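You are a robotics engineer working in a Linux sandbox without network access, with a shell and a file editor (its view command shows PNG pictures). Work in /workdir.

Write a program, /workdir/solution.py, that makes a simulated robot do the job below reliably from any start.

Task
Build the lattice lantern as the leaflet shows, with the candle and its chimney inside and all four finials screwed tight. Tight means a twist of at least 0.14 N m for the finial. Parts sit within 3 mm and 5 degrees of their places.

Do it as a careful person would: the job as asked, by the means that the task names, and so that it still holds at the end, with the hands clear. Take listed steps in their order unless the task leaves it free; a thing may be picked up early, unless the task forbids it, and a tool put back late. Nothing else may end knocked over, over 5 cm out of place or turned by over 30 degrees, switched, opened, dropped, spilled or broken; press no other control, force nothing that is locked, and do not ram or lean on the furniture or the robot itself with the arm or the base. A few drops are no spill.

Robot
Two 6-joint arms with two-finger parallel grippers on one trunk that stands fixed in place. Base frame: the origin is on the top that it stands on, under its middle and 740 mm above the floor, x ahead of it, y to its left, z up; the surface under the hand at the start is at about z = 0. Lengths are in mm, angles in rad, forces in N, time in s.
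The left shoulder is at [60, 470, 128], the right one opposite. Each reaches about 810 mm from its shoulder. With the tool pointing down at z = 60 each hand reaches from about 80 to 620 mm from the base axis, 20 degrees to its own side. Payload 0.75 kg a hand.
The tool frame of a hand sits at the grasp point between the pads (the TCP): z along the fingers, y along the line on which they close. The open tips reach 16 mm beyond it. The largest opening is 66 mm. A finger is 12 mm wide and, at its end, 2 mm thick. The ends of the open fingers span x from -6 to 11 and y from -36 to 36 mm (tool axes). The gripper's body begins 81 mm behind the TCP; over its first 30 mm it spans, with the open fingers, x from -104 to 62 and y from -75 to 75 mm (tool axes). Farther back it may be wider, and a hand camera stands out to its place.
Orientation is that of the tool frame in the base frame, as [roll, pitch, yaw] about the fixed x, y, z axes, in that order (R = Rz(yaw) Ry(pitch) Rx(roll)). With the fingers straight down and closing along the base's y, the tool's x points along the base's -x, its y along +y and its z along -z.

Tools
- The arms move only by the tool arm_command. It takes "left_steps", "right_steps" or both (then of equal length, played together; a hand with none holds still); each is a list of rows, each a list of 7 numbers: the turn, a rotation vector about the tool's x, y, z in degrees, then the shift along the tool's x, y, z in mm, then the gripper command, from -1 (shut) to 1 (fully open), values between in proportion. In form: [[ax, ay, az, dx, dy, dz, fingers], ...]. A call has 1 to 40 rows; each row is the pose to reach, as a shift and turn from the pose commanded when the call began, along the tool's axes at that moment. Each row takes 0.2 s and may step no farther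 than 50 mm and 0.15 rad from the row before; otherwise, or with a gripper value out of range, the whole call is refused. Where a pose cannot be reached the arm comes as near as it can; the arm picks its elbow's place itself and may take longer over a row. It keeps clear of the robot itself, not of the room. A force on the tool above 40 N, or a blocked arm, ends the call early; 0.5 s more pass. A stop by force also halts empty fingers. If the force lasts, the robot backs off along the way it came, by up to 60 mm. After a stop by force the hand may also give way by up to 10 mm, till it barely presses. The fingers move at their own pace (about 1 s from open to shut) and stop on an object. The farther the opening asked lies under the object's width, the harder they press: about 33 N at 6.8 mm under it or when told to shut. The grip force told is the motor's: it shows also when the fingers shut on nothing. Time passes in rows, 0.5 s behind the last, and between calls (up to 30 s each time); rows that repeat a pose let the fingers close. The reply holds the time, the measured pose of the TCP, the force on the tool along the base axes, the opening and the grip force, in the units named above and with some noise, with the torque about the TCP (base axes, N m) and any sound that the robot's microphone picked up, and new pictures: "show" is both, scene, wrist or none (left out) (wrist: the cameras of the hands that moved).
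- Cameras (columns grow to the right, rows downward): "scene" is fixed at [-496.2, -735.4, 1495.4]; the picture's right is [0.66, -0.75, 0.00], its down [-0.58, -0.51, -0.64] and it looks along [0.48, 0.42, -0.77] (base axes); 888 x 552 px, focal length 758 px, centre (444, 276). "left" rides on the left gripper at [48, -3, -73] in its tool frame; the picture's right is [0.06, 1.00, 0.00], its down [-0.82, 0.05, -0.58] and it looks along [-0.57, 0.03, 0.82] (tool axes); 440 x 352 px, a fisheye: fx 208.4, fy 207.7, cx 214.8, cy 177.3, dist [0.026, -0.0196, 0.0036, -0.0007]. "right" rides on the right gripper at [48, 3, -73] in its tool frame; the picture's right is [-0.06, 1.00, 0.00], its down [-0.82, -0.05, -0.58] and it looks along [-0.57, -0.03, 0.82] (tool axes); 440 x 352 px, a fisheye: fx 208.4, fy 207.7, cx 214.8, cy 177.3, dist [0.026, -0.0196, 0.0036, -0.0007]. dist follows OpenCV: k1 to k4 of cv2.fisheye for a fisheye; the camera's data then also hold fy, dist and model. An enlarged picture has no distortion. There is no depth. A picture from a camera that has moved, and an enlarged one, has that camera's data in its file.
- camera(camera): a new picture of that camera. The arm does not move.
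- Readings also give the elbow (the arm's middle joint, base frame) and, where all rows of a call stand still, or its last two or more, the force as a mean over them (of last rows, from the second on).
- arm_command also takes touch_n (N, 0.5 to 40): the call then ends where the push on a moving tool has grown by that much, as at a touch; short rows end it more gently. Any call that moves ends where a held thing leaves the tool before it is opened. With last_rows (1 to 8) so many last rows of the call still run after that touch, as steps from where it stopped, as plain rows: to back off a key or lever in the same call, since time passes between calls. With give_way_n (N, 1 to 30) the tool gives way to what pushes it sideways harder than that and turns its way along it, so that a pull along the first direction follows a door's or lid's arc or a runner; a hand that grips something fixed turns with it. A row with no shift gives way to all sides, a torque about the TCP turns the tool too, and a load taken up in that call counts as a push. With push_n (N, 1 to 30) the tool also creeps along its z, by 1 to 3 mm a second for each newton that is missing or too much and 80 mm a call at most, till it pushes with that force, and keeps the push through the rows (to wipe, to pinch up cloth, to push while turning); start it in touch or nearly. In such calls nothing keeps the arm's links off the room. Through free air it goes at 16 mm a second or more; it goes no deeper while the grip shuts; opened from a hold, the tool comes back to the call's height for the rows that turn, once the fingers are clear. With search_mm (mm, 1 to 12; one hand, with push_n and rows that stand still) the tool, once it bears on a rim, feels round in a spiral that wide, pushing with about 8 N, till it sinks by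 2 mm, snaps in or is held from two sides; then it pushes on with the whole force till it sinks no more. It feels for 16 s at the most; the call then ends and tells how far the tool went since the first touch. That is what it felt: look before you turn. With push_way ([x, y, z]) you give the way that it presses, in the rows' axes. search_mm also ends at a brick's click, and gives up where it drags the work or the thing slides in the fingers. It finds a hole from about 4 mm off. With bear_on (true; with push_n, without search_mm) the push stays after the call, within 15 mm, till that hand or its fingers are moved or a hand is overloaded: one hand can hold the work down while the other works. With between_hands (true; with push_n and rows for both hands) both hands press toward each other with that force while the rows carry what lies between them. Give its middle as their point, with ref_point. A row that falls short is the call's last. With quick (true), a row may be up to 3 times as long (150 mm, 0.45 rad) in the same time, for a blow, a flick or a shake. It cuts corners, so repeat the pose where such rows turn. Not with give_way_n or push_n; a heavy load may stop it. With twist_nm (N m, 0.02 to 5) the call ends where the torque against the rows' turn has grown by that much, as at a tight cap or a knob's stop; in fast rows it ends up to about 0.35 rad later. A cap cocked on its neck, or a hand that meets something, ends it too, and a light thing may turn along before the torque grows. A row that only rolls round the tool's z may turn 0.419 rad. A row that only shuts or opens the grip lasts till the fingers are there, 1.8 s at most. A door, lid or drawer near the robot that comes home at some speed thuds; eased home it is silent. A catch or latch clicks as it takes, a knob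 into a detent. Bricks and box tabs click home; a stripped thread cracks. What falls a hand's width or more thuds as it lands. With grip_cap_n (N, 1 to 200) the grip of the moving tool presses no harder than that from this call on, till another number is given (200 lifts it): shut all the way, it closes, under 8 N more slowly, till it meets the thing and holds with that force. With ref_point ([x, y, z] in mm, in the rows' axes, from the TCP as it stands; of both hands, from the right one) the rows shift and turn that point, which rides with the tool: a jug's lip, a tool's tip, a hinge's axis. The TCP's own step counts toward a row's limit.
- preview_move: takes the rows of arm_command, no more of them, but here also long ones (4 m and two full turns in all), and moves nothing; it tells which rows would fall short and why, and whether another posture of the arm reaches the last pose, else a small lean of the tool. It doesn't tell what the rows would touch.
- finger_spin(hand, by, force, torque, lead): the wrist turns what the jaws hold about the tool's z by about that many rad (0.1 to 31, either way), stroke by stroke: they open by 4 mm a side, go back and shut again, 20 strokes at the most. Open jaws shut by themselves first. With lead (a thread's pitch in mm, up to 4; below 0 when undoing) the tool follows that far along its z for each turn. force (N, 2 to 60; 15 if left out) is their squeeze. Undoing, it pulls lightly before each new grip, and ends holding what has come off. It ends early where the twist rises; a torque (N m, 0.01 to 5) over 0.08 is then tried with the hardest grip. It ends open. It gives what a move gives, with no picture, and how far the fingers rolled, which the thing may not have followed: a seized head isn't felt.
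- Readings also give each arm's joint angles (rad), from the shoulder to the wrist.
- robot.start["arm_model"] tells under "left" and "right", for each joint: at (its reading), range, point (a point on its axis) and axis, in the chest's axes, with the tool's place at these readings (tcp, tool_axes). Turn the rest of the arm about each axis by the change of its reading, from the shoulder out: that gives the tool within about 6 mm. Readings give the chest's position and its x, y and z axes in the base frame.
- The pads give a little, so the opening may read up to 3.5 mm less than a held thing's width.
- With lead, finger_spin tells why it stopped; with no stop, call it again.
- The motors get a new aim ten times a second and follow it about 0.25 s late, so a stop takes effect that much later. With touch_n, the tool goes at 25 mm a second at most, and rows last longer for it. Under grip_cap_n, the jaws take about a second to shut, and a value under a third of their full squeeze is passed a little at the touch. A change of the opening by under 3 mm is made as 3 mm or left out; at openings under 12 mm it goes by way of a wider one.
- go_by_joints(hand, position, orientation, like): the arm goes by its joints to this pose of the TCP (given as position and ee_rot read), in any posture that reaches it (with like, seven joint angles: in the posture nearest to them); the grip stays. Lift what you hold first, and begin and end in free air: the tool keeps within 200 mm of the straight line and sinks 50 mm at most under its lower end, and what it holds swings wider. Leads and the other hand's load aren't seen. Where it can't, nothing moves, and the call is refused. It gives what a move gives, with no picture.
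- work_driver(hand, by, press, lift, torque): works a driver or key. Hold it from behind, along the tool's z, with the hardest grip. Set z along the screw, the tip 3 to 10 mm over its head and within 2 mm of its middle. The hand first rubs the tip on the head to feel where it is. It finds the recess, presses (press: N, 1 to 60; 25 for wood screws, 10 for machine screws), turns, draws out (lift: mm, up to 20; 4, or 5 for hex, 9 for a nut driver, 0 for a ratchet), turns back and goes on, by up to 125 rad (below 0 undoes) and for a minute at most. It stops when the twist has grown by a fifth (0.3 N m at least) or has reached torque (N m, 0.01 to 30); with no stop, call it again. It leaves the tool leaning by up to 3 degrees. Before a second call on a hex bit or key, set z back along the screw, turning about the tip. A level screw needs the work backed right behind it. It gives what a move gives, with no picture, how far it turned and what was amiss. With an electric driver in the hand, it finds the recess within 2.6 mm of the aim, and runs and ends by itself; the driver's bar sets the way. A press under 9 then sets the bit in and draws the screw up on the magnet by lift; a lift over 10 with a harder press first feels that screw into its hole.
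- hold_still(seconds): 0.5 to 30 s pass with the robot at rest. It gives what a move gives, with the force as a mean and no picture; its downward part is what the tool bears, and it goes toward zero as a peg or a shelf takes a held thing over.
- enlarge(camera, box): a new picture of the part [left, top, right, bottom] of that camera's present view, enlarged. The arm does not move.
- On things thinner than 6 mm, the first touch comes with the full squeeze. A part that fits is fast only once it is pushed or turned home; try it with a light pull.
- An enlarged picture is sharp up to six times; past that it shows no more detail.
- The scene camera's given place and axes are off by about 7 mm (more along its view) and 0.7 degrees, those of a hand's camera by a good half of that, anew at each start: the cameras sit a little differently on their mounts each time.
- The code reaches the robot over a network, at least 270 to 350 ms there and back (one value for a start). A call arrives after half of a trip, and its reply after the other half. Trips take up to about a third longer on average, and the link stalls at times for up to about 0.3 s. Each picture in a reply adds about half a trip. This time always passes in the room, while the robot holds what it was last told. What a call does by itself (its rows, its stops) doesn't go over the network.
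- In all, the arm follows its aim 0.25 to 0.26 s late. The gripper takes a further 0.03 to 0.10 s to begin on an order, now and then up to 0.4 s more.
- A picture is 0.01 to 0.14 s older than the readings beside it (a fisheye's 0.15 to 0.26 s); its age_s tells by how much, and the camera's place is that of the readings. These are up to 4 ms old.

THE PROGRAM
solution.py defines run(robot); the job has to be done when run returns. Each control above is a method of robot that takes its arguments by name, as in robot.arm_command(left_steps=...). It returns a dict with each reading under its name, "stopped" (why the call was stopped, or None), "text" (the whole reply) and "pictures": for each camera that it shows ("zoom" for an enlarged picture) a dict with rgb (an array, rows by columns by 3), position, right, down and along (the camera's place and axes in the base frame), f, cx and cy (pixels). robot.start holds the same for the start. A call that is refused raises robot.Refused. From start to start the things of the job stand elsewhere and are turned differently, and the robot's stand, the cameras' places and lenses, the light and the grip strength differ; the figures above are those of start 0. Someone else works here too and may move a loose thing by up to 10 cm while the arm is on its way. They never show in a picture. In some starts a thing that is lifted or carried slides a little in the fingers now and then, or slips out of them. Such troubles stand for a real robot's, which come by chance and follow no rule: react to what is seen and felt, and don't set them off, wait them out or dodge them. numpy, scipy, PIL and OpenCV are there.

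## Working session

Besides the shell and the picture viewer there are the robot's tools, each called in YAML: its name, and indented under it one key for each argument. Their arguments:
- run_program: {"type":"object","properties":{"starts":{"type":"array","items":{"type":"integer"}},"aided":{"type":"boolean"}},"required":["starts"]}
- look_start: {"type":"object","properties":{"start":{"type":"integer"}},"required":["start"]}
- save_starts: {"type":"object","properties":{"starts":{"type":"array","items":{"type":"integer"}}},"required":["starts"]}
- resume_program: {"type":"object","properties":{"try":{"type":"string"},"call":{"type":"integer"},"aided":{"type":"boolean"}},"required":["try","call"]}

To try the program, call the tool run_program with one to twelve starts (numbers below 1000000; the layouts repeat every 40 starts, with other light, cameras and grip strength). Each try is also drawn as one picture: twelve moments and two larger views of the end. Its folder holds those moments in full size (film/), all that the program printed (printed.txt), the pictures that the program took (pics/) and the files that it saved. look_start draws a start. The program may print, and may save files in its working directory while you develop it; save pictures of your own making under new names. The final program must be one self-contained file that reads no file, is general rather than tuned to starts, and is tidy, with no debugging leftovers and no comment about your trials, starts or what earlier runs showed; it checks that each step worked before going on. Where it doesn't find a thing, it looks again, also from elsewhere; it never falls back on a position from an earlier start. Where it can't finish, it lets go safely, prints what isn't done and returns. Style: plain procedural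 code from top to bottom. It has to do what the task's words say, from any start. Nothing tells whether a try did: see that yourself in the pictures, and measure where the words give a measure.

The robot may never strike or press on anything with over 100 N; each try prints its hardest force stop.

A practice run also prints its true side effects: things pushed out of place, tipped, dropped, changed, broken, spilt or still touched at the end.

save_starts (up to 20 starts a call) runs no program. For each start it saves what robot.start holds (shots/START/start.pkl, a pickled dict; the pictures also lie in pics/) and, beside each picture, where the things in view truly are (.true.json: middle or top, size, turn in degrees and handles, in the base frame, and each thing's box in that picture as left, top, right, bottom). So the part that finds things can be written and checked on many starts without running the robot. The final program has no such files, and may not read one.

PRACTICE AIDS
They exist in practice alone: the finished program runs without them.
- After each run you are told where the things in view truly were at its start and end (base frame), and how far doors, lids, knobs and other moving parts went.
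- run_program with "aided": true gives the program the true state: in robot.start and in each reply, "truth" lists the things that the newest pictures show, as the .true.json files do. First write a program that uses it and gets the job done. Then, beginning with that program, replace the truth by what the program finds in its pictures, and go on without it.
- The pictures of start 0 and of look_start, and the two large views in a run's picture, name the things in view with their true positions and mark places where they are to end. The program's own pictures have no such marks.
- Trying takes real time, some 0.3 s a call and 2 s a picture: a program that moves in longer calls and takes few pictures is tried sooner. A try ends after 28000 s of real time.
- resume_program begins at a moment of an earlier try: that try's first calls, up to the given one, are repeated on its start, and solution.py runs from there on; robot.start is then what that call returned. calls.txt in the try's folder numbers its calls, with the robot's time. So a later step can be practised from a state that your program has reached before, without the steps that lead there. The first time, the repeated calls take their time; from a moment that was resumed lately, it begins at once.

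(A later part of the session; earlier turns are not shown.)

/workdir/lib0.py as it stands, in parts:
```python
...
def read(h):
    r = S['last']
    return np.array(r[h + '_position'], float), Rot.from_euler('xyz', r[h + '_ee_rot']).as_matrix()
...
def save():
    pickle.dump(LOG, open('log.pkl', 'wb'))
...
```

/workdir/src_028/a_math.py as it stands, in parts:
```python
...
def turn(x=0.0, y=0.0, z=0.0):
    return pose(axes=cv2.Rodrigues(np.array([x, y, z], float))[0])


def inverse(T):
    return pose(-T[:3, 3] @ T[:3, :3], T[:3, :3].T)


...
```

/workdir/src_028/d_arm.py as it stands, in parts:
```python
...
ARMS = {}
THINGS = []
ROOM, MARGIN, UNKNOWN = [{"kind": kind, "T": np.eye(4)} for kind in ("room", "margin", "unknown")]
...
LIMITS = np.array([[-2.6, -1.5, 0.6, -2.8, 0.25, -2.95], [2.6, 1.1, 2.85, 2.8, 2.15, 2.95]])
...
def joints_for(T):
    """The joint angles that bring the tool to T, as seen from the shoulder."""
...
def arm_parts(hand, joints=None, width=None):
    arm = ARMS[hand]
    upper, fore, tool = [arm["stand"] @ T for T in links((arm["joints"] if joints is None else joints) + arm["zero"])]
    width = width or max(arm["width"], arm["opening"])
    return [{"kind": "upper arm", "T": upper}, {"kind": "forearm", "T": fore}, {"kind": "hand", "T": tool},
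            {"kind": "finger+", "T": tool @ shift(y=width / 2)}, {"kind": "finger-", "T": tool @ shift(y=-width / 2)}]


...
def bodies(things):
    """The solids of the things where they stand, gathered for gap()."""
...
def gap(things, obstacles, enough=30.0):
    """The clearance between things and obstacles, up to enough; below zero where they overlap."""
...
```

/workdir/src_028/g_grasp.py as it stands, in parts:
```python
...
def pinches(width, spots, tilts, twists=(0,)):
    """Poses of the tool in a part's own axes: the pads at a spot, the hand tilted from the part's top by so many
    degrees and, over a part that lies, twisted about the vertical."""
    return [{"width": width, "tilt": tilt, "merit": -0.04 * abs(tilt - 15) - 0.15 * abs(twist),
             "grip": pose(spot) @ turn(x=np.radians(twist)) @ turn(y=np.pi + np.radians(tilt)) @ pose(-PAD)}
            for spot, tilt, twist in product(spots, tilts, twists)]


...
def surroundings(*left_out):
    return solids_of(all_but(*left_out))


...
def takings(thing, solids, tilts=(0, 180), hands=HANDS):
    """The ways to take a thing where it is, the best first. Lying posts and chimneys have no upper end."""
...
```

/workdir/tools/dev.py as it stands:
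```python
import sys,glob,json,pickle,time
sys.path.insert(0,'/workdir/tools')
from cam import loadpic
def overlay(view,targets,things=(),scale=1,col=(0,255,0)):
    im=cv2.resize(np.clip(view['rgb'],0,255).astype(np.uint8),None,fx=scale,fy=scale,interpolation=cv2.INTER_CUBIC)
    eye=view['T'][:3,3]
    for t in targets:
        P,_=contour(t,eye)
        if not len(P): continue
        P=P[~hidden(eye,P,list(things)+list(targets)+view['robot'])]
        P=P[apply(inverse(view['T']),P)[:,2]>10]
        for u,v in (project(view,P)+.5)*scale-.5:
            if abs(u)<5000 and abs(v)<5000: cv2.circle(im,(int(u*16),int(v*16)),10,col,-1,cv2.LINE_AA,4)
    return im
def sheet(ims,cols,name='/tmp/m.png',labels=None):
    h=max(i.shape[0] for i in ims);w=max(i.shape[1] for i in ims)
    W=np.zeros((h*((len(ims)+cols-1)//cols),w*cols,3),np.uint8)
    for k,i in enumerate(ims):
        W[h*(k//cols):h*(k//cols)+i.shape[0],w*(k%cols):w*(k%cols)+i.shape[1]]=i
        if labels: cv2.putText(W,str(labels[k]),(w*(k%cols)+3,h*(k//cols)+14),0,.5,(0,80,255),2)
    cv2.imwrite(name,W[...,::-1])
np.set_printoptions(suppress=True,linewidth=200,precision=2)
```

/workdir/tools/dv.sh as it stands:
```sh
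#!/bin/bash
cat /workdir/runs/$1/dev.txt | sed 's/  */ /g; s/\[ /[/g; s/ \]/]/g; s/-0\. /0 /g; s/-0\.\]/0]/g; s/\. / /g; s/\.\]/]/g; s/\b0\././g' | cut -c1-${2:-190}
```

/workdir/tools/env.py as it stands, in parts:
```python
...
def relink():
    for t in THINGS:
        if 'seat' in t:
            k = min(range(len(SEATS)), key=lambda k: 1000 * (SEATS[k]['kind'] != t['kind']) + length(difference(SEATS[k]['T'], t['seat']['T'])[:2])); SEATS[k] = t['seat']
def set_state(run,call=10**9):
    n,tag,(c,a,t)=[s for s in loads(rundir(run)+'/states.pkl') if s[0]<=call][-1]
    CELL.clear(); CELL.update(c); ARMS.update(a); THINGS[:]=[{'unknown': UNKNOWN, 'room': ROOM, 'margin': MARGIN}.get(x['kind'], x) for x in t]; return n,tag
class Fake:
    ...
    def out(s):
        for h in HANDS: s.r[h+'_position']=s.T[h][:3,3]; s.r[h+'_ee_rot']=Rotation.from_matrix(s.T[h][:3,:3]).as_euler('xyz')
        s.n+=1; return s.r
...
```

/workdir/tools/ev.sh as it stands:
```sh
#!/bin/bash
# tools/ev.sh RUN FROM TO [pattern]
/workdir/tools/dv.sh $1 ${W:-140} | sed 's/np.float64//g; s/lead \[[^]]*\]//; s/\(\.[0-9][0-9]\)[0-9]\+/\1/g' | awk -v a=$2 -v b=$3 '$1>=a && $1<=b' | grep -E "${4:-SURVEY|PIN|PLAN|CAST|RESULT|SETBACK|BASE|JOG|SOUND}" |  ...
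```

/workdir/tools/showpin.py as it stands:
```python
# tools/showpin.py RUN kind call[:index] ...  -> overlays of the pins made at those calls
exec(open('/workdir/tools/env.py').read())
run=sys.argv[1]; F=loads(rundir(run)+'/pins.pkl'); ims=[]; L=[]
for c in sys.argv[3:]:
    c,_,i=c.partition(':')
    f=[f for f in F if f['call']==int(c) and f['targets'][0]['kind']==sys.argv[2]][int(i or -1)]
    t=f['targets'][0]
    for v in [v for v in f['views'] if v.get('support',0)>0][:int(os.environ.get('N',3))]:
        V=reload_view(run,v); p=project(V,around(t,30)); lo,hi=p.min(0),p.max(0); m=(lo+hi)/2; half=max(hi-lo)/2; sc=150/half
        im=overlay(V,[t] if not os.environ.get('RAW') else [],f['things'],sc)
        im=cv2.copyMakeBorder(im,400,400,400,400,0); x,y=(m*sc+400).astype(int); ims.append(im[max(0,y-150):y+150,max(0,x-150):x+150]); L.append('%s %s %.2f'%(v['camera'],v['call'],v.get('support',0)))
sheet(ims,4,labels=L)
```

run_program:
  starts: [62,63,64,66,67,68,70,71,72,73,74,75]

```text
start 62: the program ran to its end; ended at 3309 s after 1595 calls; force stops 0; side effects: none; picture: runs/029_start62/film.png
truly, at the start (base frame, mm): grooved post middle [380.0, 325.0, 75.0], turned -90.0 degrees; lattice panel middle [240.0, 295.0, 71.0], turned 0.0 degrees; grooved post middle [380.0, 270.0, 75.0], turned -90.0 degrees; lattice panel middle [240.0, 250.0, 71.0], turned 0.0 degrees; grooved post middle [380.0, 215.0, 75.0], turned -90.0 degrees; lattice panel middle [240.0, 205.0, 71.0], turned 0.0 degrees; grooved post middle [380.0, 160.0, 75.0], turned -90.0 degrees; lattice panel middle [240.0, 160.0, 71.0], turned 0.0 degrees; candle cup middle [237.0, -215.0, 21.0], turned 121.0 degrees; pillar candle middle [95.0, -142.0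, 16.0], turned 90.0 degrees; chimney middle [181.0, 31.0, 65.0], turned 167.0 degrees; top frame middle [360.0, -170.0, 18.0], turned -90.0 degrees; copper hood middle [435.0, -304.0, 38.0], turned -5.0 degrees; finial middle [117.0, 179.0, 9.0], turned 61.0 degrees; finial middle [469.0, 165.0, 12.0], turned -7.0 degrees; finial middle [129.0, -340.0, 9.0], turned 60.0 degrees
truly, at the end (base frame, mm): grooved post middle [348.0, -56.0, 90.0], turned -92.0 degrees; lattice panel middle [296.0, -54.0, 93.0], turned -3.0 degrees; grooved post middle [244.0, -51.0, 90.0], turned -94.0 degrees; lattice panel middle [351.0, -4.0, 93.0], turned 88.0 degrees; grooved post middle [353.0, 48.0, 90.0], turned -92.0 degrees; lattice panel middle [247.0, 0.0, 93.0], turned 88.0 degrees; grooved post middle [249.0, 52.0, 90.0], turned -2.0 degrees; lattice panel middle [300.0, 50.0, 93.0], turned 177.0 degrees; candle cup middle [299.0, -2.0, 43.0], turned 8.0 degrees; pillar candle middle [299.0, -2.0, 68.0], turned -115.0 degrees; chimney middle [299.0, -1.0, 91.0], turned 47.0 degrees; top frame middle [299.0, -2.0, 159.0], turned -92.0 degrees; copper hood middle [299.0, -2.0, 184.0], turned 178.0 degrees; finial middle [353.0, 48.0, 180.0], turned 130.0 degrees; finial middle [249.0, 53.0, 180.0], turned 74.0 degrees; finial middle [244.0, -51.0, 180.0], turned -73.0 degrees
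Trying again: the left hand does not reach that far.
Trying again: the finial is not where it was.
The lantern is built and its finials are tight.

start 63: the program ran to its end; ended at 3067 s after 1408 calls; force stops 0; side effects: none; picture: runs/029_start63/film.png
truly, at the start (base frame, mm): grooved post middle [380.0, 325.0, 75.0], turned -90.0 degrees; lattice panel middle [240.0, 295.0, 71.0], turned 0.0 degrees; grooved post middle [380.0, 270.0, 75.0], turned -90.0 degrees; lattice panel middle [240.0, 250.0, 71.0], turned 0.0 degrees; grooved post middle [380.0, 215.0, 75.0], turned -90.0 degrees; lattice panel middle [240.0, 205.0, 71.0], turned 0.0 degrees; grooved post middle [380.0, 160.0, 75.0], turned -90.0 degrees; lattice panel middle [240.0, 160.0, 71.0], turned 0.0 degrees; candle cup middle [220.0, -140.0, 21.0], turned -90.0 degrees; pillar candle middle [163.0, -221.0, 42.0], turned -103.0 degrees; chimney middle [195.0, -312.0, 65.0], turned 156.0 degrees; top frame middle [360.0, -170.0, 18.0], turned -90.0 degrees; copper hood middle [340.0, -357.0, 38.0], turned 119.0 degrees; finial middle [123.0, 4.0, 9.0], turned 88.0 degrees; finial middle [157.0, 94.0, 21.0], turned 178.0 degrees; finial middle [176.0, -64.0, 21.0], turned 145.0 degrees
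truly, at the end (base frame, mm): grooved post middle [324.0, -33.0, 90.0], turned -100.0 degrees; lattice panel middle [273.0, -24.0, 93.0], turned 170.0 degrees; grooved post middle [222.0, -15.0, 90.0], turned -101.0 degrees; lattice panel middle [333.0, 18.0, 93.0], turned 79.0 degrees; grooved post middle [344.0, 69.0, 90.0], turned -100.0 degrees; lattice panel middle [231.0, 37.0, 93.0], turned -100.0 degrees; grooved post middle [241.0, 88.0, 90.0], turned 79.0 degrees; lattice panel middle [292.0, 78.0, 93.0], turned -11.0 degrees; candle cup middle [282.0, 27.0, 43.0], turned 63.0 degrees; top frame middle [283.0, 27.0, 159.0], turned 169.0 degrees; copper hood middle [282.0, 28.0, 184.0], turned -10.0 degrees; finial middle [241.0, 87.0, 180.0], turned 154.0 degrees; finial middle [343.0, 69.0, 180.0], turned -96.0 degrees; finial middle [222.0, -15.0, 180.0], turned 27.0 degrees; finial middle [324.0, -34.0, 180.0], turned -59.0 degrees
Trying again: the left hand does not reach that far.
Trying again: the hood is not where it was.
The lantern is built and its finials are tight.

start 64: the program ran to its end; ended at 2916 s after 1384 calls; force stops 0; side effects: none; picture: runs/029_start64/film.png
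truly, at the start (base frame, mm): grooved post middle [380.0, 325.0, 75.0], turned -90.0 degrees; lattice panel middle [240.0, 295.0, 71.0], turned 0.0 degrees; grooved post middle [380.0, 270.0, 75.0], turned -90.0 degrees; lattice panel middle [240.0, 250.0, 71.0], turned 0.0 degrees; grooved post middle [380.0, 215.0, 75.0], turned -90.0 degrees; lattice panel middle [240.0, 205.0, 71.0], turned 0.0 degrees; grooved post middle [380.0, 160.0, 75.0], turned -90.0 degrees; lattice panel middle [240.0, 160.0, 71.0], turned 0.0 degrees; candle cup middle [240.0, -143.0, 21.0], turned 110.0 degrees; pillar candle middle [209.0, -69.0, 42.0], turned -28.0 degrees; chimney middle [208.0, -333.0, 65.0], turned 27.0 degrees; top frame middle [360.0, -170.0, 18.0], turned -90.0 degrees; copper hood middle [332.0, -334.0, 38.0], turned 57.0 degrees; finial middle [318.0, 203.0, 21.0], turned -53.0 degrees; finial middle [178.0, 17.0, 21.0], turned 98.0 degrees; finial middle [127.0, 63.0, 9.0], turned 179.0 degrees
truly, at the end (base frame, mm): grooved post middle [321.0, -58.0, 90.0], turned -109.0 degrees; lattice panel middle [271.0, -41.0, 93.0], turned 162.0 degrees; grooved post middle [222.0, -25.0, 90.0], turned -108.0 degrees; lattice panel middle [238.0, 24.0, 93.0], turned 71.0 degrees; grooved post middle [354.0, 41.0, 90.0], turned -109.0 degrees; lattice panel middle [304.0, 57.0, 93.0], turned 161.0 degrees; grooved post middle [255.0, 74.0, 90.0], turned -17.0 degrees; lattice panel middle [338.0, -8.0, 93.0], turned 72.0 degrees; candle cup middle [288.0, 8.0, 43.0], turned -139.0 degrees; pillar candle middle [288.0, 9.0, 68.0], turned -46.0 degrees; top frame middle [288.0, 8.0, 159.0], turned -108.0 degrees; copper hood middle [289.0, 8.0, 184.0], turned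 72.0 degrees; finial middle [354.0, 41.0, 180.0], turned -7.0 degrees; finial middle [321.0, -58.0, 180.0], turned 57.0 degrees; finial middle [255.0, 74.0, 180.0], turned 55.0 degrees; finial middle [222.0, -25.0, 180.0], turned 43.0 degrees
Trying again: the candle is not where it was.
The lantern is built and its finials are tight.

start 66: the program ran to its end; ended at 3127 s after 1352 calls; force stops 2, the hardest at 41 N; side effects: none; picture: runs/029_start66/film.png
truly, at the start (base frame, mm): grooved post middle [380.0, 325.0, 75.0], turned -90.0 degrees; lattice panel middle [240.0, 295.0, 71.0], turned 0.0 degrees; grooved post middle [380.0, 270.0, 75.0], turned -90.0 degrees; lattice panel middle [240.0, 250.0, 71.0], turned 0.0 degrees; grooved post middle [380.0, 215.0, 75.0], turned -90.0 degrees; lattice panel middle [240.0, 205.0, 71.0], turned 0.0 degrees; grooved post middle [380.0, 160.0, 75.0], turned -90.0 degrees; lattice panel middle [240.0, 160.0, 71.0], turned 0.0 degrees; candle cup middle [176.0, -148.0, 21.0], turned 151.0 degrees; pillar candle middle [221.0, -260.0, 42.0], turned 105.0 degrees; chimney middle [217.0, -330.0, 65.0], turned 71.0 degrees; top frame middle [339.0, -154.0, 18.0], turned 88.0 degrees; copper hood middle [431.0, -313.0, 38.0], turned 39.0 degrees; finial middle [428.0, 164.0, 21.0], turned -76.0 degrees; finial middle [122.0, 44.0, 9.0], turned -47.0 degrees; finial middle [124.0, -225.0, 9.0], turned 146.0 degrees
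truly, at the end (base frame, mm): grooved post middle [332.0, -46.0, 91.0], turned -87.0 degrees; lattice panel middle [280.0, -47.0, 93.0], turned -178.0 degrees; grooved post middle [228.0, -49.0, 91.0], turned -87.0 degrees; lattice panel middle [331.0, 6.0, 93.0], turned 91.0 degrees; grooved post middle [329.0, 58.0, 90.0], turned -89.0 degrees; lattice panel middle [227.0, 3.0, 93.0], turned 91.0 degrees; grooved post middle [225.0, 55.0, 90.0], turned 92.0 degrees; lattice panel middle [277.0, 57.0, 93.0], turned -178.0 degrees; candle cup middle [279.0, 5.0, 43.0], turned 177.0 degrees; pillar candle middle [280.0, 5.0, 68.0], turned -84.0 degrees; chimney middle [280.0, 6.0, 91.0], turned -98.0 degrees; top frame middle [279.0, 5.0, 159.0], turned 2.0 degrees; copper hood middle [431.0, -313.0, 38.0], turned 39.0 degrees; finial middle [226.0, 55.0, 180.0], turned -89.0 degrees; finial middle [260.0, 60.0, 174.0], turned -5.0 degrees; finial middle [359.0, -209.0, 27.0], turned -70.0 degrees
Trying again: stopped in row 6 (left hand): the force on the tool passed its limit at 41 N (the readings are from after the stop); the commanded pose is now the measured one.
Trying again: stopped in row 6 (left hand): the force on the tool passed its limit at 41 N (the readings are from after the stop); the commanded pose is now the measured one.
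Trying again: the fingers missed the finial.
py", line 1847, in survey
    if CELL['surveys'] > 4: raise KeyboardInterrupt('dev survey cap')
                            ^^^^^^^^^^^^^^^^^^^^^^^^^^^^^^^^^^^^^^^^^
KeyboardInterrupt: dev survey cap

start 67: the program ran to its end; ended at 3178 s after 1449 calls; force stops 0; side effects: none; picture: runs/029_start67/film.png
truly, at the start (base frame, mm): grooved post middle [430.0, 325.0, 75.0], turned -90.0 degrees; lattice panel middle [290.0, 295.0, 71.0], turned 0.0 degrees; grooved post middle [430.0, 270.0, 75.0], turned -90.0 degrees; lattice panel middle [290.0, 250.0, 71.0], turned 0.0 degrees; grooved post middle [430.0, 215.0, 75.0], turned -90.0 degrees; lattice panel middle [290.0, 205.0, 71.0], turned 0.0 degrees; grooved post middle [430.0, 160.0, 75.0], turned -90.0 degrees; lattice panel middle [290.0, 160.0, 71.0], turned 0.0 degrees; candle cup middle [292.0, -354.0, 21.0], turned 58.0 degrees; pillar candle middle [307.0, -227.0, 42.0], turned -137.0 degrees; chimney middle [207.0, -310.0, 65.0], turned -86.0 degrees; top frame middle [410.0, -170.0, 18.0], turned -90.0 degrees; copper hood middle [418.0, -361.0, 38.0], turned 74.0 degrees; finial middle [183.0, -164.0, 9.0], turned -82.0 degrees; finial middle [182.0, -202.0, 9.0], turned -125.0 degrees; finial middle [185.0, 70.0, 9.0], turned 145.0 degrees
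truly, at the end (base frame, mm): grooved post middle [321.0, -45.0, 90.0], turned -95.0 degrees; lattice panel middle [269.0, -40.0, 93.0], turned -5.0 degrees; grooved post middle [217.0, -36.0, 90.0], turned -95.0 degrees; lattice panel middle [326.0, 7.0, 93.0], turned 85.0 degrees; grooved post middle [331.0, 58.0, 90.0], turned -96.0 degrees; lattice panel middle [222.0, 16.0, 93.0], turned 84.0 degrees; grooved post middle [227.0, 68.0, 90.0], turned -5.0 degrees; lattice panel middle [278.0, 63.0, 93.0], turned 175.0 degrees; candle cup middle [274.0, 11.0, 43.0], turned -50.0 degrees; pillar candle middle [274.0, 10.0, 68.0], turned -97.0 degrees; chimney middle [273.0, 11.0, 91.0], turned 85.0 degrees; top frame middle [274.0, 12.0, 159.0], turned -95.0 degrees; copper hood middle [274.0, 12.0, 184.0], turned -5.0 degrees; finial middle [321.0, -45.0, 180.0], turned 36.0 degrees; finial middle [218.0, -36.0, 180.0], turned 133.0 degrees; finial middle [331.0, 58.0, 180.0], turned 179.0 degrees
The lantern is built and its finials are tight.

start 68: the program ran to its end; ended at 989 s after 339 calls; force stops 0; side effects: none; picture: runs/029_start68/film.png
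truly, at the start (base frame, mm): grooved post middle [380.0, 325.0, 75.0], turned -90.0 degrees; lattice panel middle [240.0, 295.0, 71.0], turned 0.0 degrees; grooved post middle [380.0, 270.0, 75.0], turned -90.0 degrees; lattice panel middle [240.0, 250.0, 71.0], turned 0.0 degrees; grooved post middle [380.0, 215.0, 75.0], turned -90.0 degrees; lattice panel middle [240.0, 205.0, 71.0], turned 0.0 degrees; grooved post middle [380.0, 160.0, 75.0], turned -90.0 degrees; lattice panel middle [240.0, 160.0, 71.0], turned 0.0 degrees; candle cup middle [230.0, -179.0, 21.0], turned 88.0 degrees; pillar candle middle [181.0, -416.0, 16.0], turned 0.0 degrees; chimney middle [210.0, -292.0, 65.0], turned -9.0 degrees; top frame middle [392.0, -164.0, 18.0], turned -179.0 degrees; copper hood middle [309.0, -314.0, 38.0], turned -108.0 degrees; finial middle [149.0, -219.0, 13.0], turned -173.0 degrees; finial middle [141.0, -75.0, 9.0], turned -141.0 degrees; finial middle [310.0, 190.0, 21.0], turned -125.0 degrees
truly, at the end (base frame, mm): grooved post middle [380.0, 325.0, 75.0], turned -90.0 degrees; lattice panel middle [240.0, 295.0, 71.0], turned 0.0 degrees; grooved post middle [380.0, 270.0, 75.0], turned -90.0 degrees; lattice panel middle [240.0, 250.0, 71.0], turned 0.0 degrees; grooved post middle [380.0, 215.0, 75.0], turned -90.0 degrees; lattice panel middle [240.0, 205.0, 71.0], turned 0.0 degrees; grooved post middle [380.0, 160.0, 75.0], turned -90.0 degrees; lattice panel middle [240.0, 160.0, 71.0], turned 0.0 degrees; candle cup middle [287.0, 7.0, 43.0], turned 132.0 degrees; pillar candle middle [181.0, -416.0, 16.0], turned 0.0 degrees; chimney middle [210.0, -292.0, 65.0], turned -9.0 degrees; top frame middle [392.0, -164.0, 18.0],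 turned -179.0 degrees; copper hood middle [309.0, -314.0, 38.0], turned -108.0 degrees; finial middle [149.0, -219.0, 13.0], turned -171.0 degrees; finial middle [141.0, -75.0, 9.0], turned -141.0 degrees; finial middle [313.0, 188.0, 21.0], turned -68.0 degrees
py", line 1847, in survey
    if CELL['surveys'] > 4: raise KeyboardInterrupt('dev survey cap')
                            ^^^^^^^^^^^^^^^^^^^^^^^^^^^^^^^^^^^^^^^^^
KeyboardInterrupt: dev survey cap

start 70: the program ran to its end; ended at 2880 s after 1270 calls; force stops 0; side effects: none; picture: runs/029_start70/film.png
truly, at the start (base frame, mm): grooved post middle [380.0, 325.0, 75.0], turned -90.0 degrees; lattice panel middle [240.0, 295.0, 71.0], turned 0.0 degrees; grooved post middle [380.0, 270.0, 75.0], turned -90.0 degrees; lattice panel middle [240.0, 250.0, 71.0], turned 0.0 degrees; grooved post middle [380.0, 215.0, 75.0], turned -90.0 degrees; lattice panel middle [240.0, 205.0, 71.0], turned 0.0 degrees; grooved post middle [380.0, 160.0, 75.0], turned -90.0 degrees; lattice panel middle [240.0, 160.0, 71.0], turned 0.0 degrees; candle cup middle [196.0, -192.0, 21.0], turned 93.0 degrees; pillar candle middle [173.0, -340.0, 42.0], turned 67.0 degrees; chimney middle [248.0, -317.0, 65.0], turned 100.0 degrees; top frame middle [360.0, -170.0, 18.0], turned -90.0 degrees; copper hood middle [390.0, -312.0, 38.0], turned -120.0 degrees; finial middle [221.0, 355.0, 21.0], turned 54.0 degrees; finial middle [193.0, 130.0, 21.0], turned 147.0 degrees; finial middle [332.0, 168.0, 21.0], turned 130.0 degrees
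truly, at the end (base frame, mm): grooved post middle [334.0, -43.0, 90.0], turned -94.0 degrees; lattice panel middle [283.0, -40.0, 93.0], turned 177.0 degrees; grooved post middle [230.0, -38.0, 90.0], turned -92.0 degrees; lattice panel middle [232.0, 14.0, 93.0], turned -93.0 degrees; grooved post middle [339.0, 61.0, 90.0], turned -93.0 degrees; lattice panel middle [287.0, 64.0, 93.0], turned -3.0 degrees; grooved post middle [235.0, 66.0, 90.0], turned 87.0 degrees; lattice panel middle [337.0, 9.0, 93.0], turned 87.0 degrees; candle cup middle [285.0, 11.0, 43.0], turned -52.0 degrees; chimney middle [286.0, 11.0, 91.0], turned -81.0 degrees; top frame middle [285.0, 12.0, 159.0], turned 177.0 degrees; copper hood middle [286.0, 12.0, 184.0], turned 87.0 degrees; finial middle [235.0, 66.0, 180.0], turned -30.0 degrees; finial middle [334.0, -43.0, 180.0], turned 41.0 degrees; finial middle [339.0, 61.0, 180.0], turned -130.0 degrees; finial middle [230.0, -38.0, 180.0], turned 62.0 degrees
The lantern is built and its finials are tight.

start 71: the program ran to its end; ended at 2953 s after 1337 calls; force stops 0; side effects: none; picture: runs/029_start71/film.png
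truly, at the start (base frame, mm): grooved post middle [430.0, 275.0, 75.0], turned -90.0 degrees; lattice panel middle [290.0, 245.0, 71.0], turned 0.0 degrees; grooved post middle [430.0, 220.0, 75.0], turned -90.0 degrees; lattice panel middle [290.0, 200.0, 71.0], turned 0.0 degrees; grooved post middle [430.0, 165.0, 75.0], turned -90.0 degrees; lattice panel middle [290.0, 155.0, 71.0], turned 0.0 degrees; grooved post middle [430.0, 110.0, 75.0], turned -90.0 degrees; lattice panel middle [290.0, 110.0, 71.0], turned 0.0 degrees; candle cup middle [189.0, -305.0, 17.0], turned 14.0 degrees; pillar candle middle [269.0, -365.0, 42.0], turned 91.0 degrees; chimney middle [242.0, -205.0, 65.0], turned -21.0 degrees; top frame middle [383.0, -205.0, 18.0], turned -5.0 degrees; copper hood middle [450.0, -404.0, 38.0], turned -2.0 degrees; finial middle [273.0, 12.0, 21.0], turned 59.0 degrees; finial middle [183.0, 66.0, 15.0], turned 161.0 degrees; finial middle [178.0, -35.0, 15.0], turned -164.0 degrees
truly, at the end (base frame, mm): grooved post middle [223.0, -57.0, 90.0], turned -94.0 degrees; lattice panel middle [275.0, -60.0, 93.0], turned 176.0 degrees; grooved post middle [334.0, 40.0, 90.0], turned -94.0 degrees; lattice panel middle [330.0, -12.0, 93.0], turned 86.0 degrees; grooved post middle [230.0, 47.0, 90.0], turned -94.0 degrees; lattice panel middle [226.0, -6.0, 93.0], turned 86.0 degrees; grooved post middle [327.0, -64.0, 90.0], turned -94.0 degrees; lattice panel middle [282.0, 43.0, 93.0], turned 176.0 degrees; chimney middle [279.0, -8.0, 91.0], turned 143.0 degrees; top frame middle [278.0, -9.0, 159.0], turned -4.0 degrees; copper hood middle [277.0, -9.0, 184.0], turned -94.0 degrees; finial middle [223.0, -57.0, 180.0], turned -152.0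 degrees; finial middle [230.0, 47.0, 180.0], turned -44.0 degrees; finial middle [334.0, 40.0, 180.0], turned -127.0 degrees; finial middle [327.0, -63.0, 180.0], turned 145.0 degrees
The lantern is built and its finials are tight.

start 72: the program ran to its end; ended at 2871 s after 1326 calls; force stops 0; side effects: none; picture: runs/029_start72/film.png
truly, at the start (base frame, mm): grooved post middle [380.0, 325.0, 75.0], turned -90.0 degrees; lattice panel middle [240.0, 295.0, 71.0], turned 0.0 degrees; grooved post middle [380.0, 270.0, 75.0], turned -90.0 degrees; lattice panel middle [240.0, 250.0, 71.0], turned 0.0 degrees; grooved post middle [380.0, 215.0, 75.0], turned -90.0 degrees; lattice panel middle [240.0, 205.0, 71.0], turned 0.0 degrees; grooved post middle [380.0, 160.0, 75.0], turned -90.0 degrees; lattice panel middle [240.0, 160.0, 71.0], turned 0.0 degrees; candle cup middle [230.0, -269.0, 21.0], turned 109.0 degrees; pillar candle middle [158.0, -168.0, 42.0], turned -102.0 degrees; chimney middle [200.0, -361.0, 65.0], turned -15.0 degrees; top frame middle [383.0, -167.0, 18.0], turned -114.0 degrees; copper hood middle [362.0, -356.0, 38.0], turned 79.0 degrees; finial middle [347.0, 169.0, 21.0], turned 37.0 degrees; finial middle [434.0, 188.0, 21.0], turned 25.0 degrees; finial middle [203.0, -171.0, 21.0], turned -174.0 degrees
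truly, at the end (base frame, mm): grooved post middle [331.0, -49.0, 90.0], turned -91.0 degrees; lattice panel middle [280.0, -48.0, 93.0], turned 179.0 degrees; grooved post middle [227.0, -47.0, 90.0], turned -91.0 degrees; lattice panel middle [333.0, 3.0, 93.0], turned 88.0 degrees; grooved post middle [334.0, 55.0, 90.0], turned -91.0 degrees; lattice panel middle [228.0, 5.0, 93.0], turned 88.0 degrees; grooved post middle [230.0, 58.0, 90.0], turned -2.0 degrees; lattice panel middle [282.0, 56.0, 93.0], turned -2.0 degrees; candle cup middle [281.0, 4.0, 43.0], turned -39.0 degrees; pillar candle middle [281.0, 3.0, 68.0], turned -81.0 degrees; top frame middle [280.0, 4.0, 159.0], turned 178.0 degrees; copper hood middle [281.0, 4.0, 184.0], turned -2.0 degrees; finial middle [334.0, 55.0, 180.0], turned -78.0 degrees; finial middle [230.0, 58.0, 180.0], turned -34.0 degrees; finial middle [331.0, -49.0, 180.0], turned 55.0 degrees; finial middle [227.0, -46.0, 180.0], turned 107.0 degrees
The lantern is built and its finials are tight.

start 73: the program ran to its end; ended at 2870 s after 1336 calls; force stops 0; side effects: none; picture: runs/029_start73/film.png
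truly, at the start (base frame, mm): grooved post middle [380.0, 325.0, 75.0], turned -90.0 degrees; lattice panel middle [240.0, 295.0, 71.0], turned 0.0 degrees; grooved post middle [380.0, 270.0, 75.0], turned -90.0 degrees; lattice panel middle [240.0, 250.0, 71.0], turned 0.0 degrees; grooved post middle [380.0, 215.0, 75.0], turned -90.0 degrees; lattice panel middle [240.0, 205.0, 71.0], turned 0.0 degrees; grooved post middle [380.0, 160.0, 75.0], turned -90.0 degrees; lattice panel middle [240.0, 160.0, 71.0], turned 0.0 degrees; candle cup middle [220.0, -140.0, 21.0], turned -90.0 degrees; pillar candle middle [439.0, -310.0, 42.0], turned 65.0 degrees; chimney middle [230.0, -256.0, 65.0], turned -19.0 degrees; top frame middle [360.0, -170.0, 18.0], turned -90.0 degrees; copper hood middle [343.0, -354.0, 38.0], turned 135.0 degrees; finial middle [139.0, 12.0, 9.0], turned -70.0 degrees; finial middle [320.0, 169.0, 21.0], turned 72.0 degrees; finial middle [167.0, 70.0, 21.0], turned 134.0 degrees
truly, at the end (base frame, mm): grooved post middle [328.0, -47.0, 90.0], turned -94.0 degrees; lattice panel middle [276.0, -42.0, 93.0], turned 174.0 degrees; grooved post middle [225.0, -37.0, 90.0], turned -97.0 degrees; lattice panel middle [230.0, 16.0, 93.0], turned 85.0 degrees; grooved post middle [338.0, 57.0, 90.0], turned -94.0 degrees; lattice panel middle [286.0, 61.0, 93.0], turned 174.0 degrees; grooved post middle [235.0, 67.0, 90.0], turned -6.0 degrees; lattice panel middle [333.0, 5.0, 93.0], turned 84.0 degrees; candle cup middle [282.0, 10.0, 43.0], turned 55.0 degrees; pillar candle middle [282.0, 10.0, 68.0], turned 128.0 degrees; chimney middle [282.0, 10.0, 91.0], turned 148.0 degrees; top frame middle [282.0, 11.0, 159.0], turned -96.0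 degrees; copper hood middle [282.0, 11.0, 184.0], turned -6.0 degrees; finial middle [328.0, -47.0, 180.0], turned 99.0 degrees; finial middle [338.0, 57.0, 180.0], turned 4.0 degrees; finial middle [235.0, 67.0, 180.0], turned -84.0 degrees
The lantern is built and its finials are tight.

start 74: the program ran to its end; ended at 3099 s after 1468 calls; force stops 0; side effects: none; picture: runs/029_start74/film.png
truly, at the start (base frame, mm): grooved post middle [430.0, 275.0, 75.0], turned -90.0 degrees; lattice panel middle [290.0, 245.0, 71.0], turned 0.0 degrees; grooved post middle [430.0, 220.0, 75.0], turned -90.0 degrees; lattice panel middle [290.0, 200.0, 71.0], turned 0.0 degrees; grooved post middle [430.0, 165.0, 75.0], turned -90.0 degrees; lattice panel middle [290.0, 155.0, 71.0], turned 0.0 degrees; grooved post middle [430.0, 110.0, 75.0], turned -90.0 degrees; lattice panel middle [290.0, 110.0, 71.0], turned 0.0 degrees; candle cup middle [246.0, -183.0, 21.0], turned 86.0 degrees; pillar candle middle [216.0, -388.0, 42.0], turned 156.0 degrees; chimney middle [303.0, -387.0, 65.0], turned 103.0 degrees; top frame middle [410.0, -220.0, 18.0], turned -90.0 degrees; copper hood middle [451.0, -366.0, 38.0], turned -159.0 degrees; finial middle [482.0, 149.0, 21.0], turned 58.0 degrees; finial middle [211.0, 64.0, 21.0], turned -179.0 degrees; finial middle [163.0, 11.0, 9.0], turned -160.0 degrees
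truly, at the end (base frame, mm): grooved post middle [341.0, -48.0, 90.0], turned -90.0 degrees; lattice panel middle [289.0, -48.0, 93.0], turned -1.0 degrees; grooved post middle [237.0, -47.0, 90.0], turned -91.0 degrees; lattice panel middle [342.0, 4.0, 93.0], turned 89.0 degrees; grooved post middle [343.0, 56.0, 90.0], turned -91.0 degrees; lattice panel middle [238.0, 5.0, 93.0], turned 89.0 degrees; grooved post middle [238.0, 57.0, 90.0], turned -90.0 degrees; lattice panel middle [291.0, 57.0, 93.0], turned 179.0 degrees; candle cup middle [289.0, 4.0, 43.0], turned 119.0 degrees; pillar candle middle [289.0, 5.0, 68.0], turned -148.0 degrees; chimney middle [289.0, 3.0, 91.0], turned -60.0 degrees; top frame middle [290.0, 5.0, 159.0], turned -91.0 degrees; copper hood middle [451.0, -366.0, 38.0], turned -159.0 degrees; finial middle [237.0, -47.0, 180.0], turned -14.0 degrees; finial middle [342.0, 56.0, 180.0], turned -14.0 degrees; finial middle [115.0, 28.0, 15.0], turned -89.0 degrees
Trying again: the panel does not go in.
Trying again: the right arm fell short.
Trying again: the right arm fell short.
Trying again: the right arm fell short.
Trying again: the right arm fell short.
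Trying again: the right hand does not reach that far.
Trying again: the right arm fell short.
Trying again: the right hand does not reach that far.
Trying again: the right arm fell short.
Trying again: the right hand does not reach that far.
Trying again: the right arm fell short.
Trying again: the right hand does not reach that far.
Giving up: it did not work in many tries. Not done: finial, hood.
Trying again: the right arm fell short.
Trying again: the right arm fell short.
Trying again: the right arm fell short.
Trying again: the right arm fell short.
The hands could not be taken back to their rest.

start 75: the program ran to its end; ended at 1193 s after 429 calls; force stops 0; side effects: none; picture: runs/029_start75/film.png
truly, at the start (base frame, mm): grooved post middle [430.0, 275.0, 75.0], turned -90.0 degrees; lattice panel middle [290.0, 245.0, 71.0], turned 0.0 degrees; grooved post middle [430.0, 220.0, 75.0], turned -90.0 degrees; lattice panel middle [290.0, 200.0, 71.0], turned 0.0 degrees; grooved post middle [430.0, 165.0, 75.0], turned -90.0 degrees; lattice panel middle [290.0, 155.0, 71.0], turned 0.0 degrees; grooved post middle [430.0, 110.0, 75.0], turned -90.0 degrees; lattice panel middle [290.0, 110.0, 71.0], turned 0.0 degrees; candle cup middle [270.0, -190.0, 21.0], turned -90.0 degrees; pillar candle middle [199.0, -468.0, 16.0], turned 170.0 degrees; chimney middle [297.0, -295.0, 65.0], turned 87.0 degrees; top frame middle [410.0, -220.0, 18.0], turned -90.0 degrees; copper hood middle [446.0, -432.0, 35.0], turned 39.0 degrees; finial middle [301.0, 341.0, 13.0], turned 39.0 degrees; finial middle [212.0, -248.0, 21.0], turned -148.0 degrees; finial middle [245.0, -67.0, 27.0], turned -90.0 degrees
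truly, at the end (base frame, mm): grooved post middle [430.0, 275.0, 75.0], turned -90.0 degrees; lattice panel middle [290.0, 245.0, 71.0], turned 0.0 degrees; grooved post middle [430.0, 220.0, 75.0], turned -90.0 degrees; lattice panel middle [290.0, 200.0, 71.0], turned 0.0 degrees; grooved post middle [430.0, 165.0, 75.0], turned -90.0 degrees; lattice panel middle [290.0, 155.0, 71.0], turned 0.0 degrees; grooved post middle [430.0, 110.0, 75.0], turned -90.0 degrees; lattice panel middle [290.0, 110.0, 71.0], turned 0.0 degrees; candle cup middle [287.0, 6.0, 43.0], turned 136.0 degrees; pillar candle middle [199.0, -468.0, 16.0], turned 170.0 degrees; chimney middle [297.0, -295.0, 65.0], turned 87.0 degrees; top frame middle [410.0, -220.0, 18.0], turned -90.0 degrees; copper hood middle [446.0, -432.0, 35.0], turned 39.0 degrees; finial middle [300.0, 342.0, 13.0], turned 42.0 degrees; finial middle [212.0, -248.0, 21.0], turned -148.0 degrees; finial middle [155.0, -143.0, 15.0], turned -128.0 degrees
Trying again: the fingers missed the finial.
Trying again: the fingers missed the finial.
py", line 1847, in survey
    if CELL['surveys'] > 4: raise KeyboardInterrupt('dev survey cap')
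                            ^^^^^^^^^^^^^^^^^^^^^^^^^^^^^^^^^^^^^^^^^
KeyboardInterrupt: dev survey cap
```

```bash
cd /workdir
tools/ev.sh 029_start68 60 400 "SURVEY|PIN candle|PLAN|RESULT|SETBACK|wick"| cut -c1-130; echo;  tools/ev.sh 029_start75 60 500 "SURVEY|PIN candle|PLAN|RESULT|SETBACK|wick|fingers"| cut -c1-130
```

```text
83 SURVEY [50 -550 570 420]
99 PIN candle [172 -421 17] by [0 -1 1] lean 88 sc .72 s .63
104 PIN candle [173 -421 16] by [0 0 -1] lean 89 sc .64 s .59
104 fit wick .60 | r101 .48 r103 .68 s104 .41 | [.3 0 0 0 0 0]
104 fit wick .00 | r101 .00 r103 .00 s104 .00 | [0 0 0 0 0 0]
162 PLAN cup right tilt -10 w 60 drop 0 merit -12 [226 -185 12] lean 0 seat
199 RESULT cup True [-.3 -.3 0 0 .1 .1] .68
240 SURVEY [50 -550 570 420]
240 PIN candle [172 -421 17] by [0 -1 1] lean 89 sc .68 s .62
246 PIN candle [173 -421 16] by [0 0 -1] lean 89 sc .72 s .61
246 fit wick .56 | r243 .54 r245 .64 s246 .31 | [-.2 0 0 0 0 0]
246 fit wick .00 | r243 .00 r245 .00 s246 .00 | [0 0 0 0 0 0]
286 SURVEY [50 -550 570 420]
286 PIN candle [172 -421 17] by [0 -1 1] lean 88 sc .66 s .62
292 PIN candle [172 -421 16] by [0 1 -1] lean 89 sc .72 s .62
292 fit wick .35 | r289 .36 r291 .16 s292 .35 | [-.3 0 0 0 0 0]
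292 fit wick .00 | r289 .00 r291 .00 s292 .00 | [0 0 0 0 0 0]
332 SURVEY [50 -550 570 420]
332 PIN candle [172 -421 17] by [0 -1 1] lean 88 sc .63 s .61
338 PIN candle [173 -421 16] by [0 0 -1] lean 89 sc .55 s .56
338 fit wick .48 | r335 .37 r337 .60 s338 .29 | [-.1 0 0 0 0 0]
338 fit wick .00 | r335 .00 r337 .00 s338 .00 | [0 0 0 0 0 0]

83 SURVEY [50 -550 570 420]
99 PIN candle [200 -465 16] by [0 0 0] lean 90 sc .63 s .59
104 PIN candle [200 -465 16] by [0 0 0] lean 89 sc .68 s .59
104 fit wick .59 | r101 .43 r103 .61 s104 .00 | [0 0 0 0 0 0]
104 fit wick .00 | r101 .00 r103 .00 s104 .00 | [0 0 0 0 0 0]
133 PLAN finial right tilt 0 w 21 drop 0 merit -1 [244 -63 12] lean 0 [154 -140 0]
140 fingers right [0 33] 19.4 33.3 z 30.6
148 fingers right [29] 29.5 .1 z 18.6
151 PLAN finial right tilt 95 w 30 drop 0 merit -38 [303 71 24] lean 101 [158 -48 13]
157 fingers right [0 33] .0 25.8 z 29.9
157 SETBACK the fingers missed the finial
159 fingers right [38] 37.8 .0 z 32.5
174 SURVEY [151 -77 411 183]
179 PLAN finial right tilt 95 w 30 drop 0 merit -38 [292 56 25] lean 101 [351 -457 13]
186 fingers right [0 33] 9.0 33.0 z 31.9
186 SETBACK the fingers missed the finial
188 fingers right [38] 38.2 .1 z 32.5
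191 PLAN finial left tilt -70 w 25 drop 0 merit -34 [287 41 25] lean 102 [448 361 13]
199 fingers left [0 33] 21.2 33.4 z 30.2
207 fingers left [33] 33.1 .0 z 19.4
217 fingers left [0 33] 4.3 33.2 z 160.6
220 fingers left [13] 12.6 .1 z 160.6
233 fingers right [0 33] 4.3 33.2 z 162.9
236 fingers right [13] 13.3 .0 z 162.7
247 fingers left [0 33] 4.3 33.2 z 161.6
250 fingers left [13] 13.3 .0 z 161.7
253 PLAN cup right tilt 10 w 60 drop 0 merit -12 [270 -186 12] lean 0 seat
262 fingers right [0 20] 58.7 19.0 z 31.6
285 fingers right [68] 65.9 .1 z 55.2
289 RESULT cup True [-.6 .3 .1 .1 0 .2] .66
330 SURVEY [50 -550 570 420]
330 PIN candle [200 -464 16] by [0 1 0] lean 90 sc .62 s .60
336 PIN candle [201 -464 15] by [0 0 -1] lean 89 sc .68 s .61
336 fit wick .62 | r333 .44 r335 .67 s336 .00 | [-.1 0 0 0 0 0]
336 fit wick .00 | r333 .00 r335 .00 s336 .00 | [0 0 0 0 0 0]
376 SURVEY [50 -550 570 420]
376 PIN candle [201 -465 15] by [1 1 -1] lean 90 sc .62 s .61
382 PIN candle [201 -464 15] by [0 0 0] lean 89 sc .69 s .63
382 fit wick .66 | r379 .47 r381 .69 s382 .00 | [-.2 0 0 0 0 0]
382 fit wick .00 | r379 .00 r381 .00 s382 .00 | [0 0 0 0 0 0]
422 SURVEY [50 -550 570 420]
422 PIN candle [200 -464 16] by [0 1 0] lean 91 sc .61 s .61
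428 PIN candle [201 -464 15] by [0 0 -1] lean 89 sc .69 s .61
428 fit wick .57 | r425 .39 r427 .64 s428 .00 | [-.1 0 0 0 0 0]
428 fit wick .00 | r425 .00 r427 .00 s428 .00 | [0 0 0 0 0 0]
```

```bash
cd /workdir && cat tools/env.py
```

```text
import os,glob
os.environ['OMP_NUM_THREADS']='1'
exec(compile(''.join(open(f).read() for f in sorted(glob.glob('/workdir/src/[a-y]_*.py'))),'/workdir/solution.py','exec'))
exec(open('/workdir/tools/dev.py').read())
def loads(f):
    out=[]
    with open(f,'rb') as h:
        while True:
            try: out.append(pickle.load(h))
            except EOFError: return out
def rundir(run): return sorted(glob.glob(f'/workdir/runs/{run}'))[-1]
def reload_view(run,v):
    f=rundir(run)+'/jpg%d.pkl'%(v['zoom']//100)
    if f not in JPG: JPG.clear(); JPG[f]=loads(f)
    return dict(v,maps={},rgb=cv2.imdecode(np.frombuffer(JPG[f][v['zoom']%100],np.uint8),1))
JPG={}
def relink():
    for t in THINGS:
        if 'seat' in t:
            k = min(range(len(SEATS)), key=lambda k: 1000 * (SEATS[k]['kind'] != t['kind']) + length(difference(SEATS[k]['T'], t['seat']['T'])[:2])); SEATS[k] = t['seat']
def set_state(run,call=10**9):
    n,tag,(c,a,t)=[s for s in loads(rundir(run)+'/states.pkl') if s[0]<=call][-1]
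    CELL.clear(); CELL.update(c); ARMS.update(a); THINGS[:]=[{'unknown': UNKNOWN, 'room': ROOM, 'margin': MARGIN}.get(x['kind'], x) for x in t]; return n,tag
class Fake:
    """ideal arms, no pictures"""
    Refused=ValueError
    def __init__(s,start): s.start=start; s.r=dict(start); s.T={h:pose(start[h+'_position'],Rotation.from_euler('xyz',start[h+'_ee_rot']).as_matrix()) for h in HANDS}; s.rows=0; s.n=0
    def out(s):
        for h in HANDS: s.r[h+'_position']=s.T[h][:3,3]; s.r[h+'_ee_rot']=Rotation.from_matrix(s.T[h][:3,:3]).as_euler('xyz')
        s.n+=1; return s.r
    def go_by_joints(s,hand,position,orientation): s.T[hand]=pose(position,Rotation.from_euler('xyz',orientation).as_matrix()); return s.out()
    def arm_command(s,**k):
        for h in HANDS:
            if h+'_steps' in k:
                P=[np.eye(4)]+[nudged(np.eye(4),np.r_[r[3:6],np.radians(r[:3])]) for r in k[h+'_steps']]
                for a,b in zip(P,P[1:]): d=difference(a,b); assert length(d[:3])<=50 and (length(d[3:])<=.15 or length(d[:5])<1e-6 and abs(d[5])<.419),d
                s.T[h]=s.T[h]@P[-1]; s.rows+=len(P)-1; s.r[h+'_width']=33*(1+k[h+'_steps'][-1][6])
        return s.out()

def zooms(run): return sorted(glob.glob(rundir(run)+'/pics/*zoom.png'),key=lambda f:int(os.path.basename(f).split('_')[0]))
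class Replay:
    Refused=ValueError
    def __init__(s,run):
        s.start=pickle.load(open('/workdir/shots/%d/start.pkl'%int(rundir(run).split('start')[1]),'rb')); s.R=loads(rundir(run)+'/reads.pkl')[1:]; s.Z=zooms(run)
    def arm_command(s,**k): return s.R.pop(0)
    go_by_joints=arm_command
    def enlarge(s,**k): return {'pictures':{'zoom':loadpic(s.Z.pop(0))}}
```

```bash
cd /workdir && N=4 python3 tools/showpin.py 029_start68 candle 104 && cp /tmp/m.png /tmp/m1.png && N=4 python3 tools/showpin.py 029_start75 candle 104 && python3 -c "
from PIL import Image
a,b=Image.open('/tmp/m1.png'),Image.open('/tmp/m.png'); c=Image.new('RGB',(max(a.width,b.width),a.height+b.height)); c.paste(a,(0,0)); c.paste(b,(0,a.height)); c.save('/tmp/m.png'); print(c.size)"
cat > /tmp/t.py <<'E'
exec(open('/workdir/tools/env.py').read())
for run in ('029_start68','029_start75'):
    set_state(run); relink(); c=[t for t in THINGS if t['kind']=='candle'][0]; print(c['T'].round(2))
    solids=surroundings(c)
    print(len(takings(c,solids)))
    for z in (49,35,22,12):
      for tilt in (-120,-110,-100,-90,-80,-70,-60,60,70,80,90,100,110,120):
        g=pinches(32,[(0,0,z)],[tilt])[0]['grip']; T=c['T']; level=np.arctan2(T[2,1],T[2,0]); out=[]
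        for k in range(24):
            tool=T@turn(z=level+2*np.pi*k/24)@g
            if abs(tool[2,1])<.3 and tool[2,2]<0:
                j=joints_for(inverse(ARMS['right']['stand'])@tool)-ARMS['right']['zero']; P=arm_parts('right',j,46)
                bad=[i for i in range(6) if not LIMITS[0][i]<j[i]<LIMITS[1][i]]
                out.append('%s%s g%.0f/%.0f'%(bad,j[bad].round(2),gap(P[1:3],solids[0]),gap(P[3:],bodies([MARGIN]))))
        if z in (49,22): print(z,tilt,*out)
E
python3 /tmp/t.py
```

```text
(1200, 600)Traceback (most recent call last):
  File "/tmp/t.py", line 3, in <module>
    set_state(run); relink(); c=[t for t in THINGS if t['kind']=='candle'][0]; print(c['T'].round(2))
                                ~~~~~~~~~~~~~~~~~~~~~~~~~~~~~~~~~~~~~~~~~~^^^
IndexError: list index out of range
```

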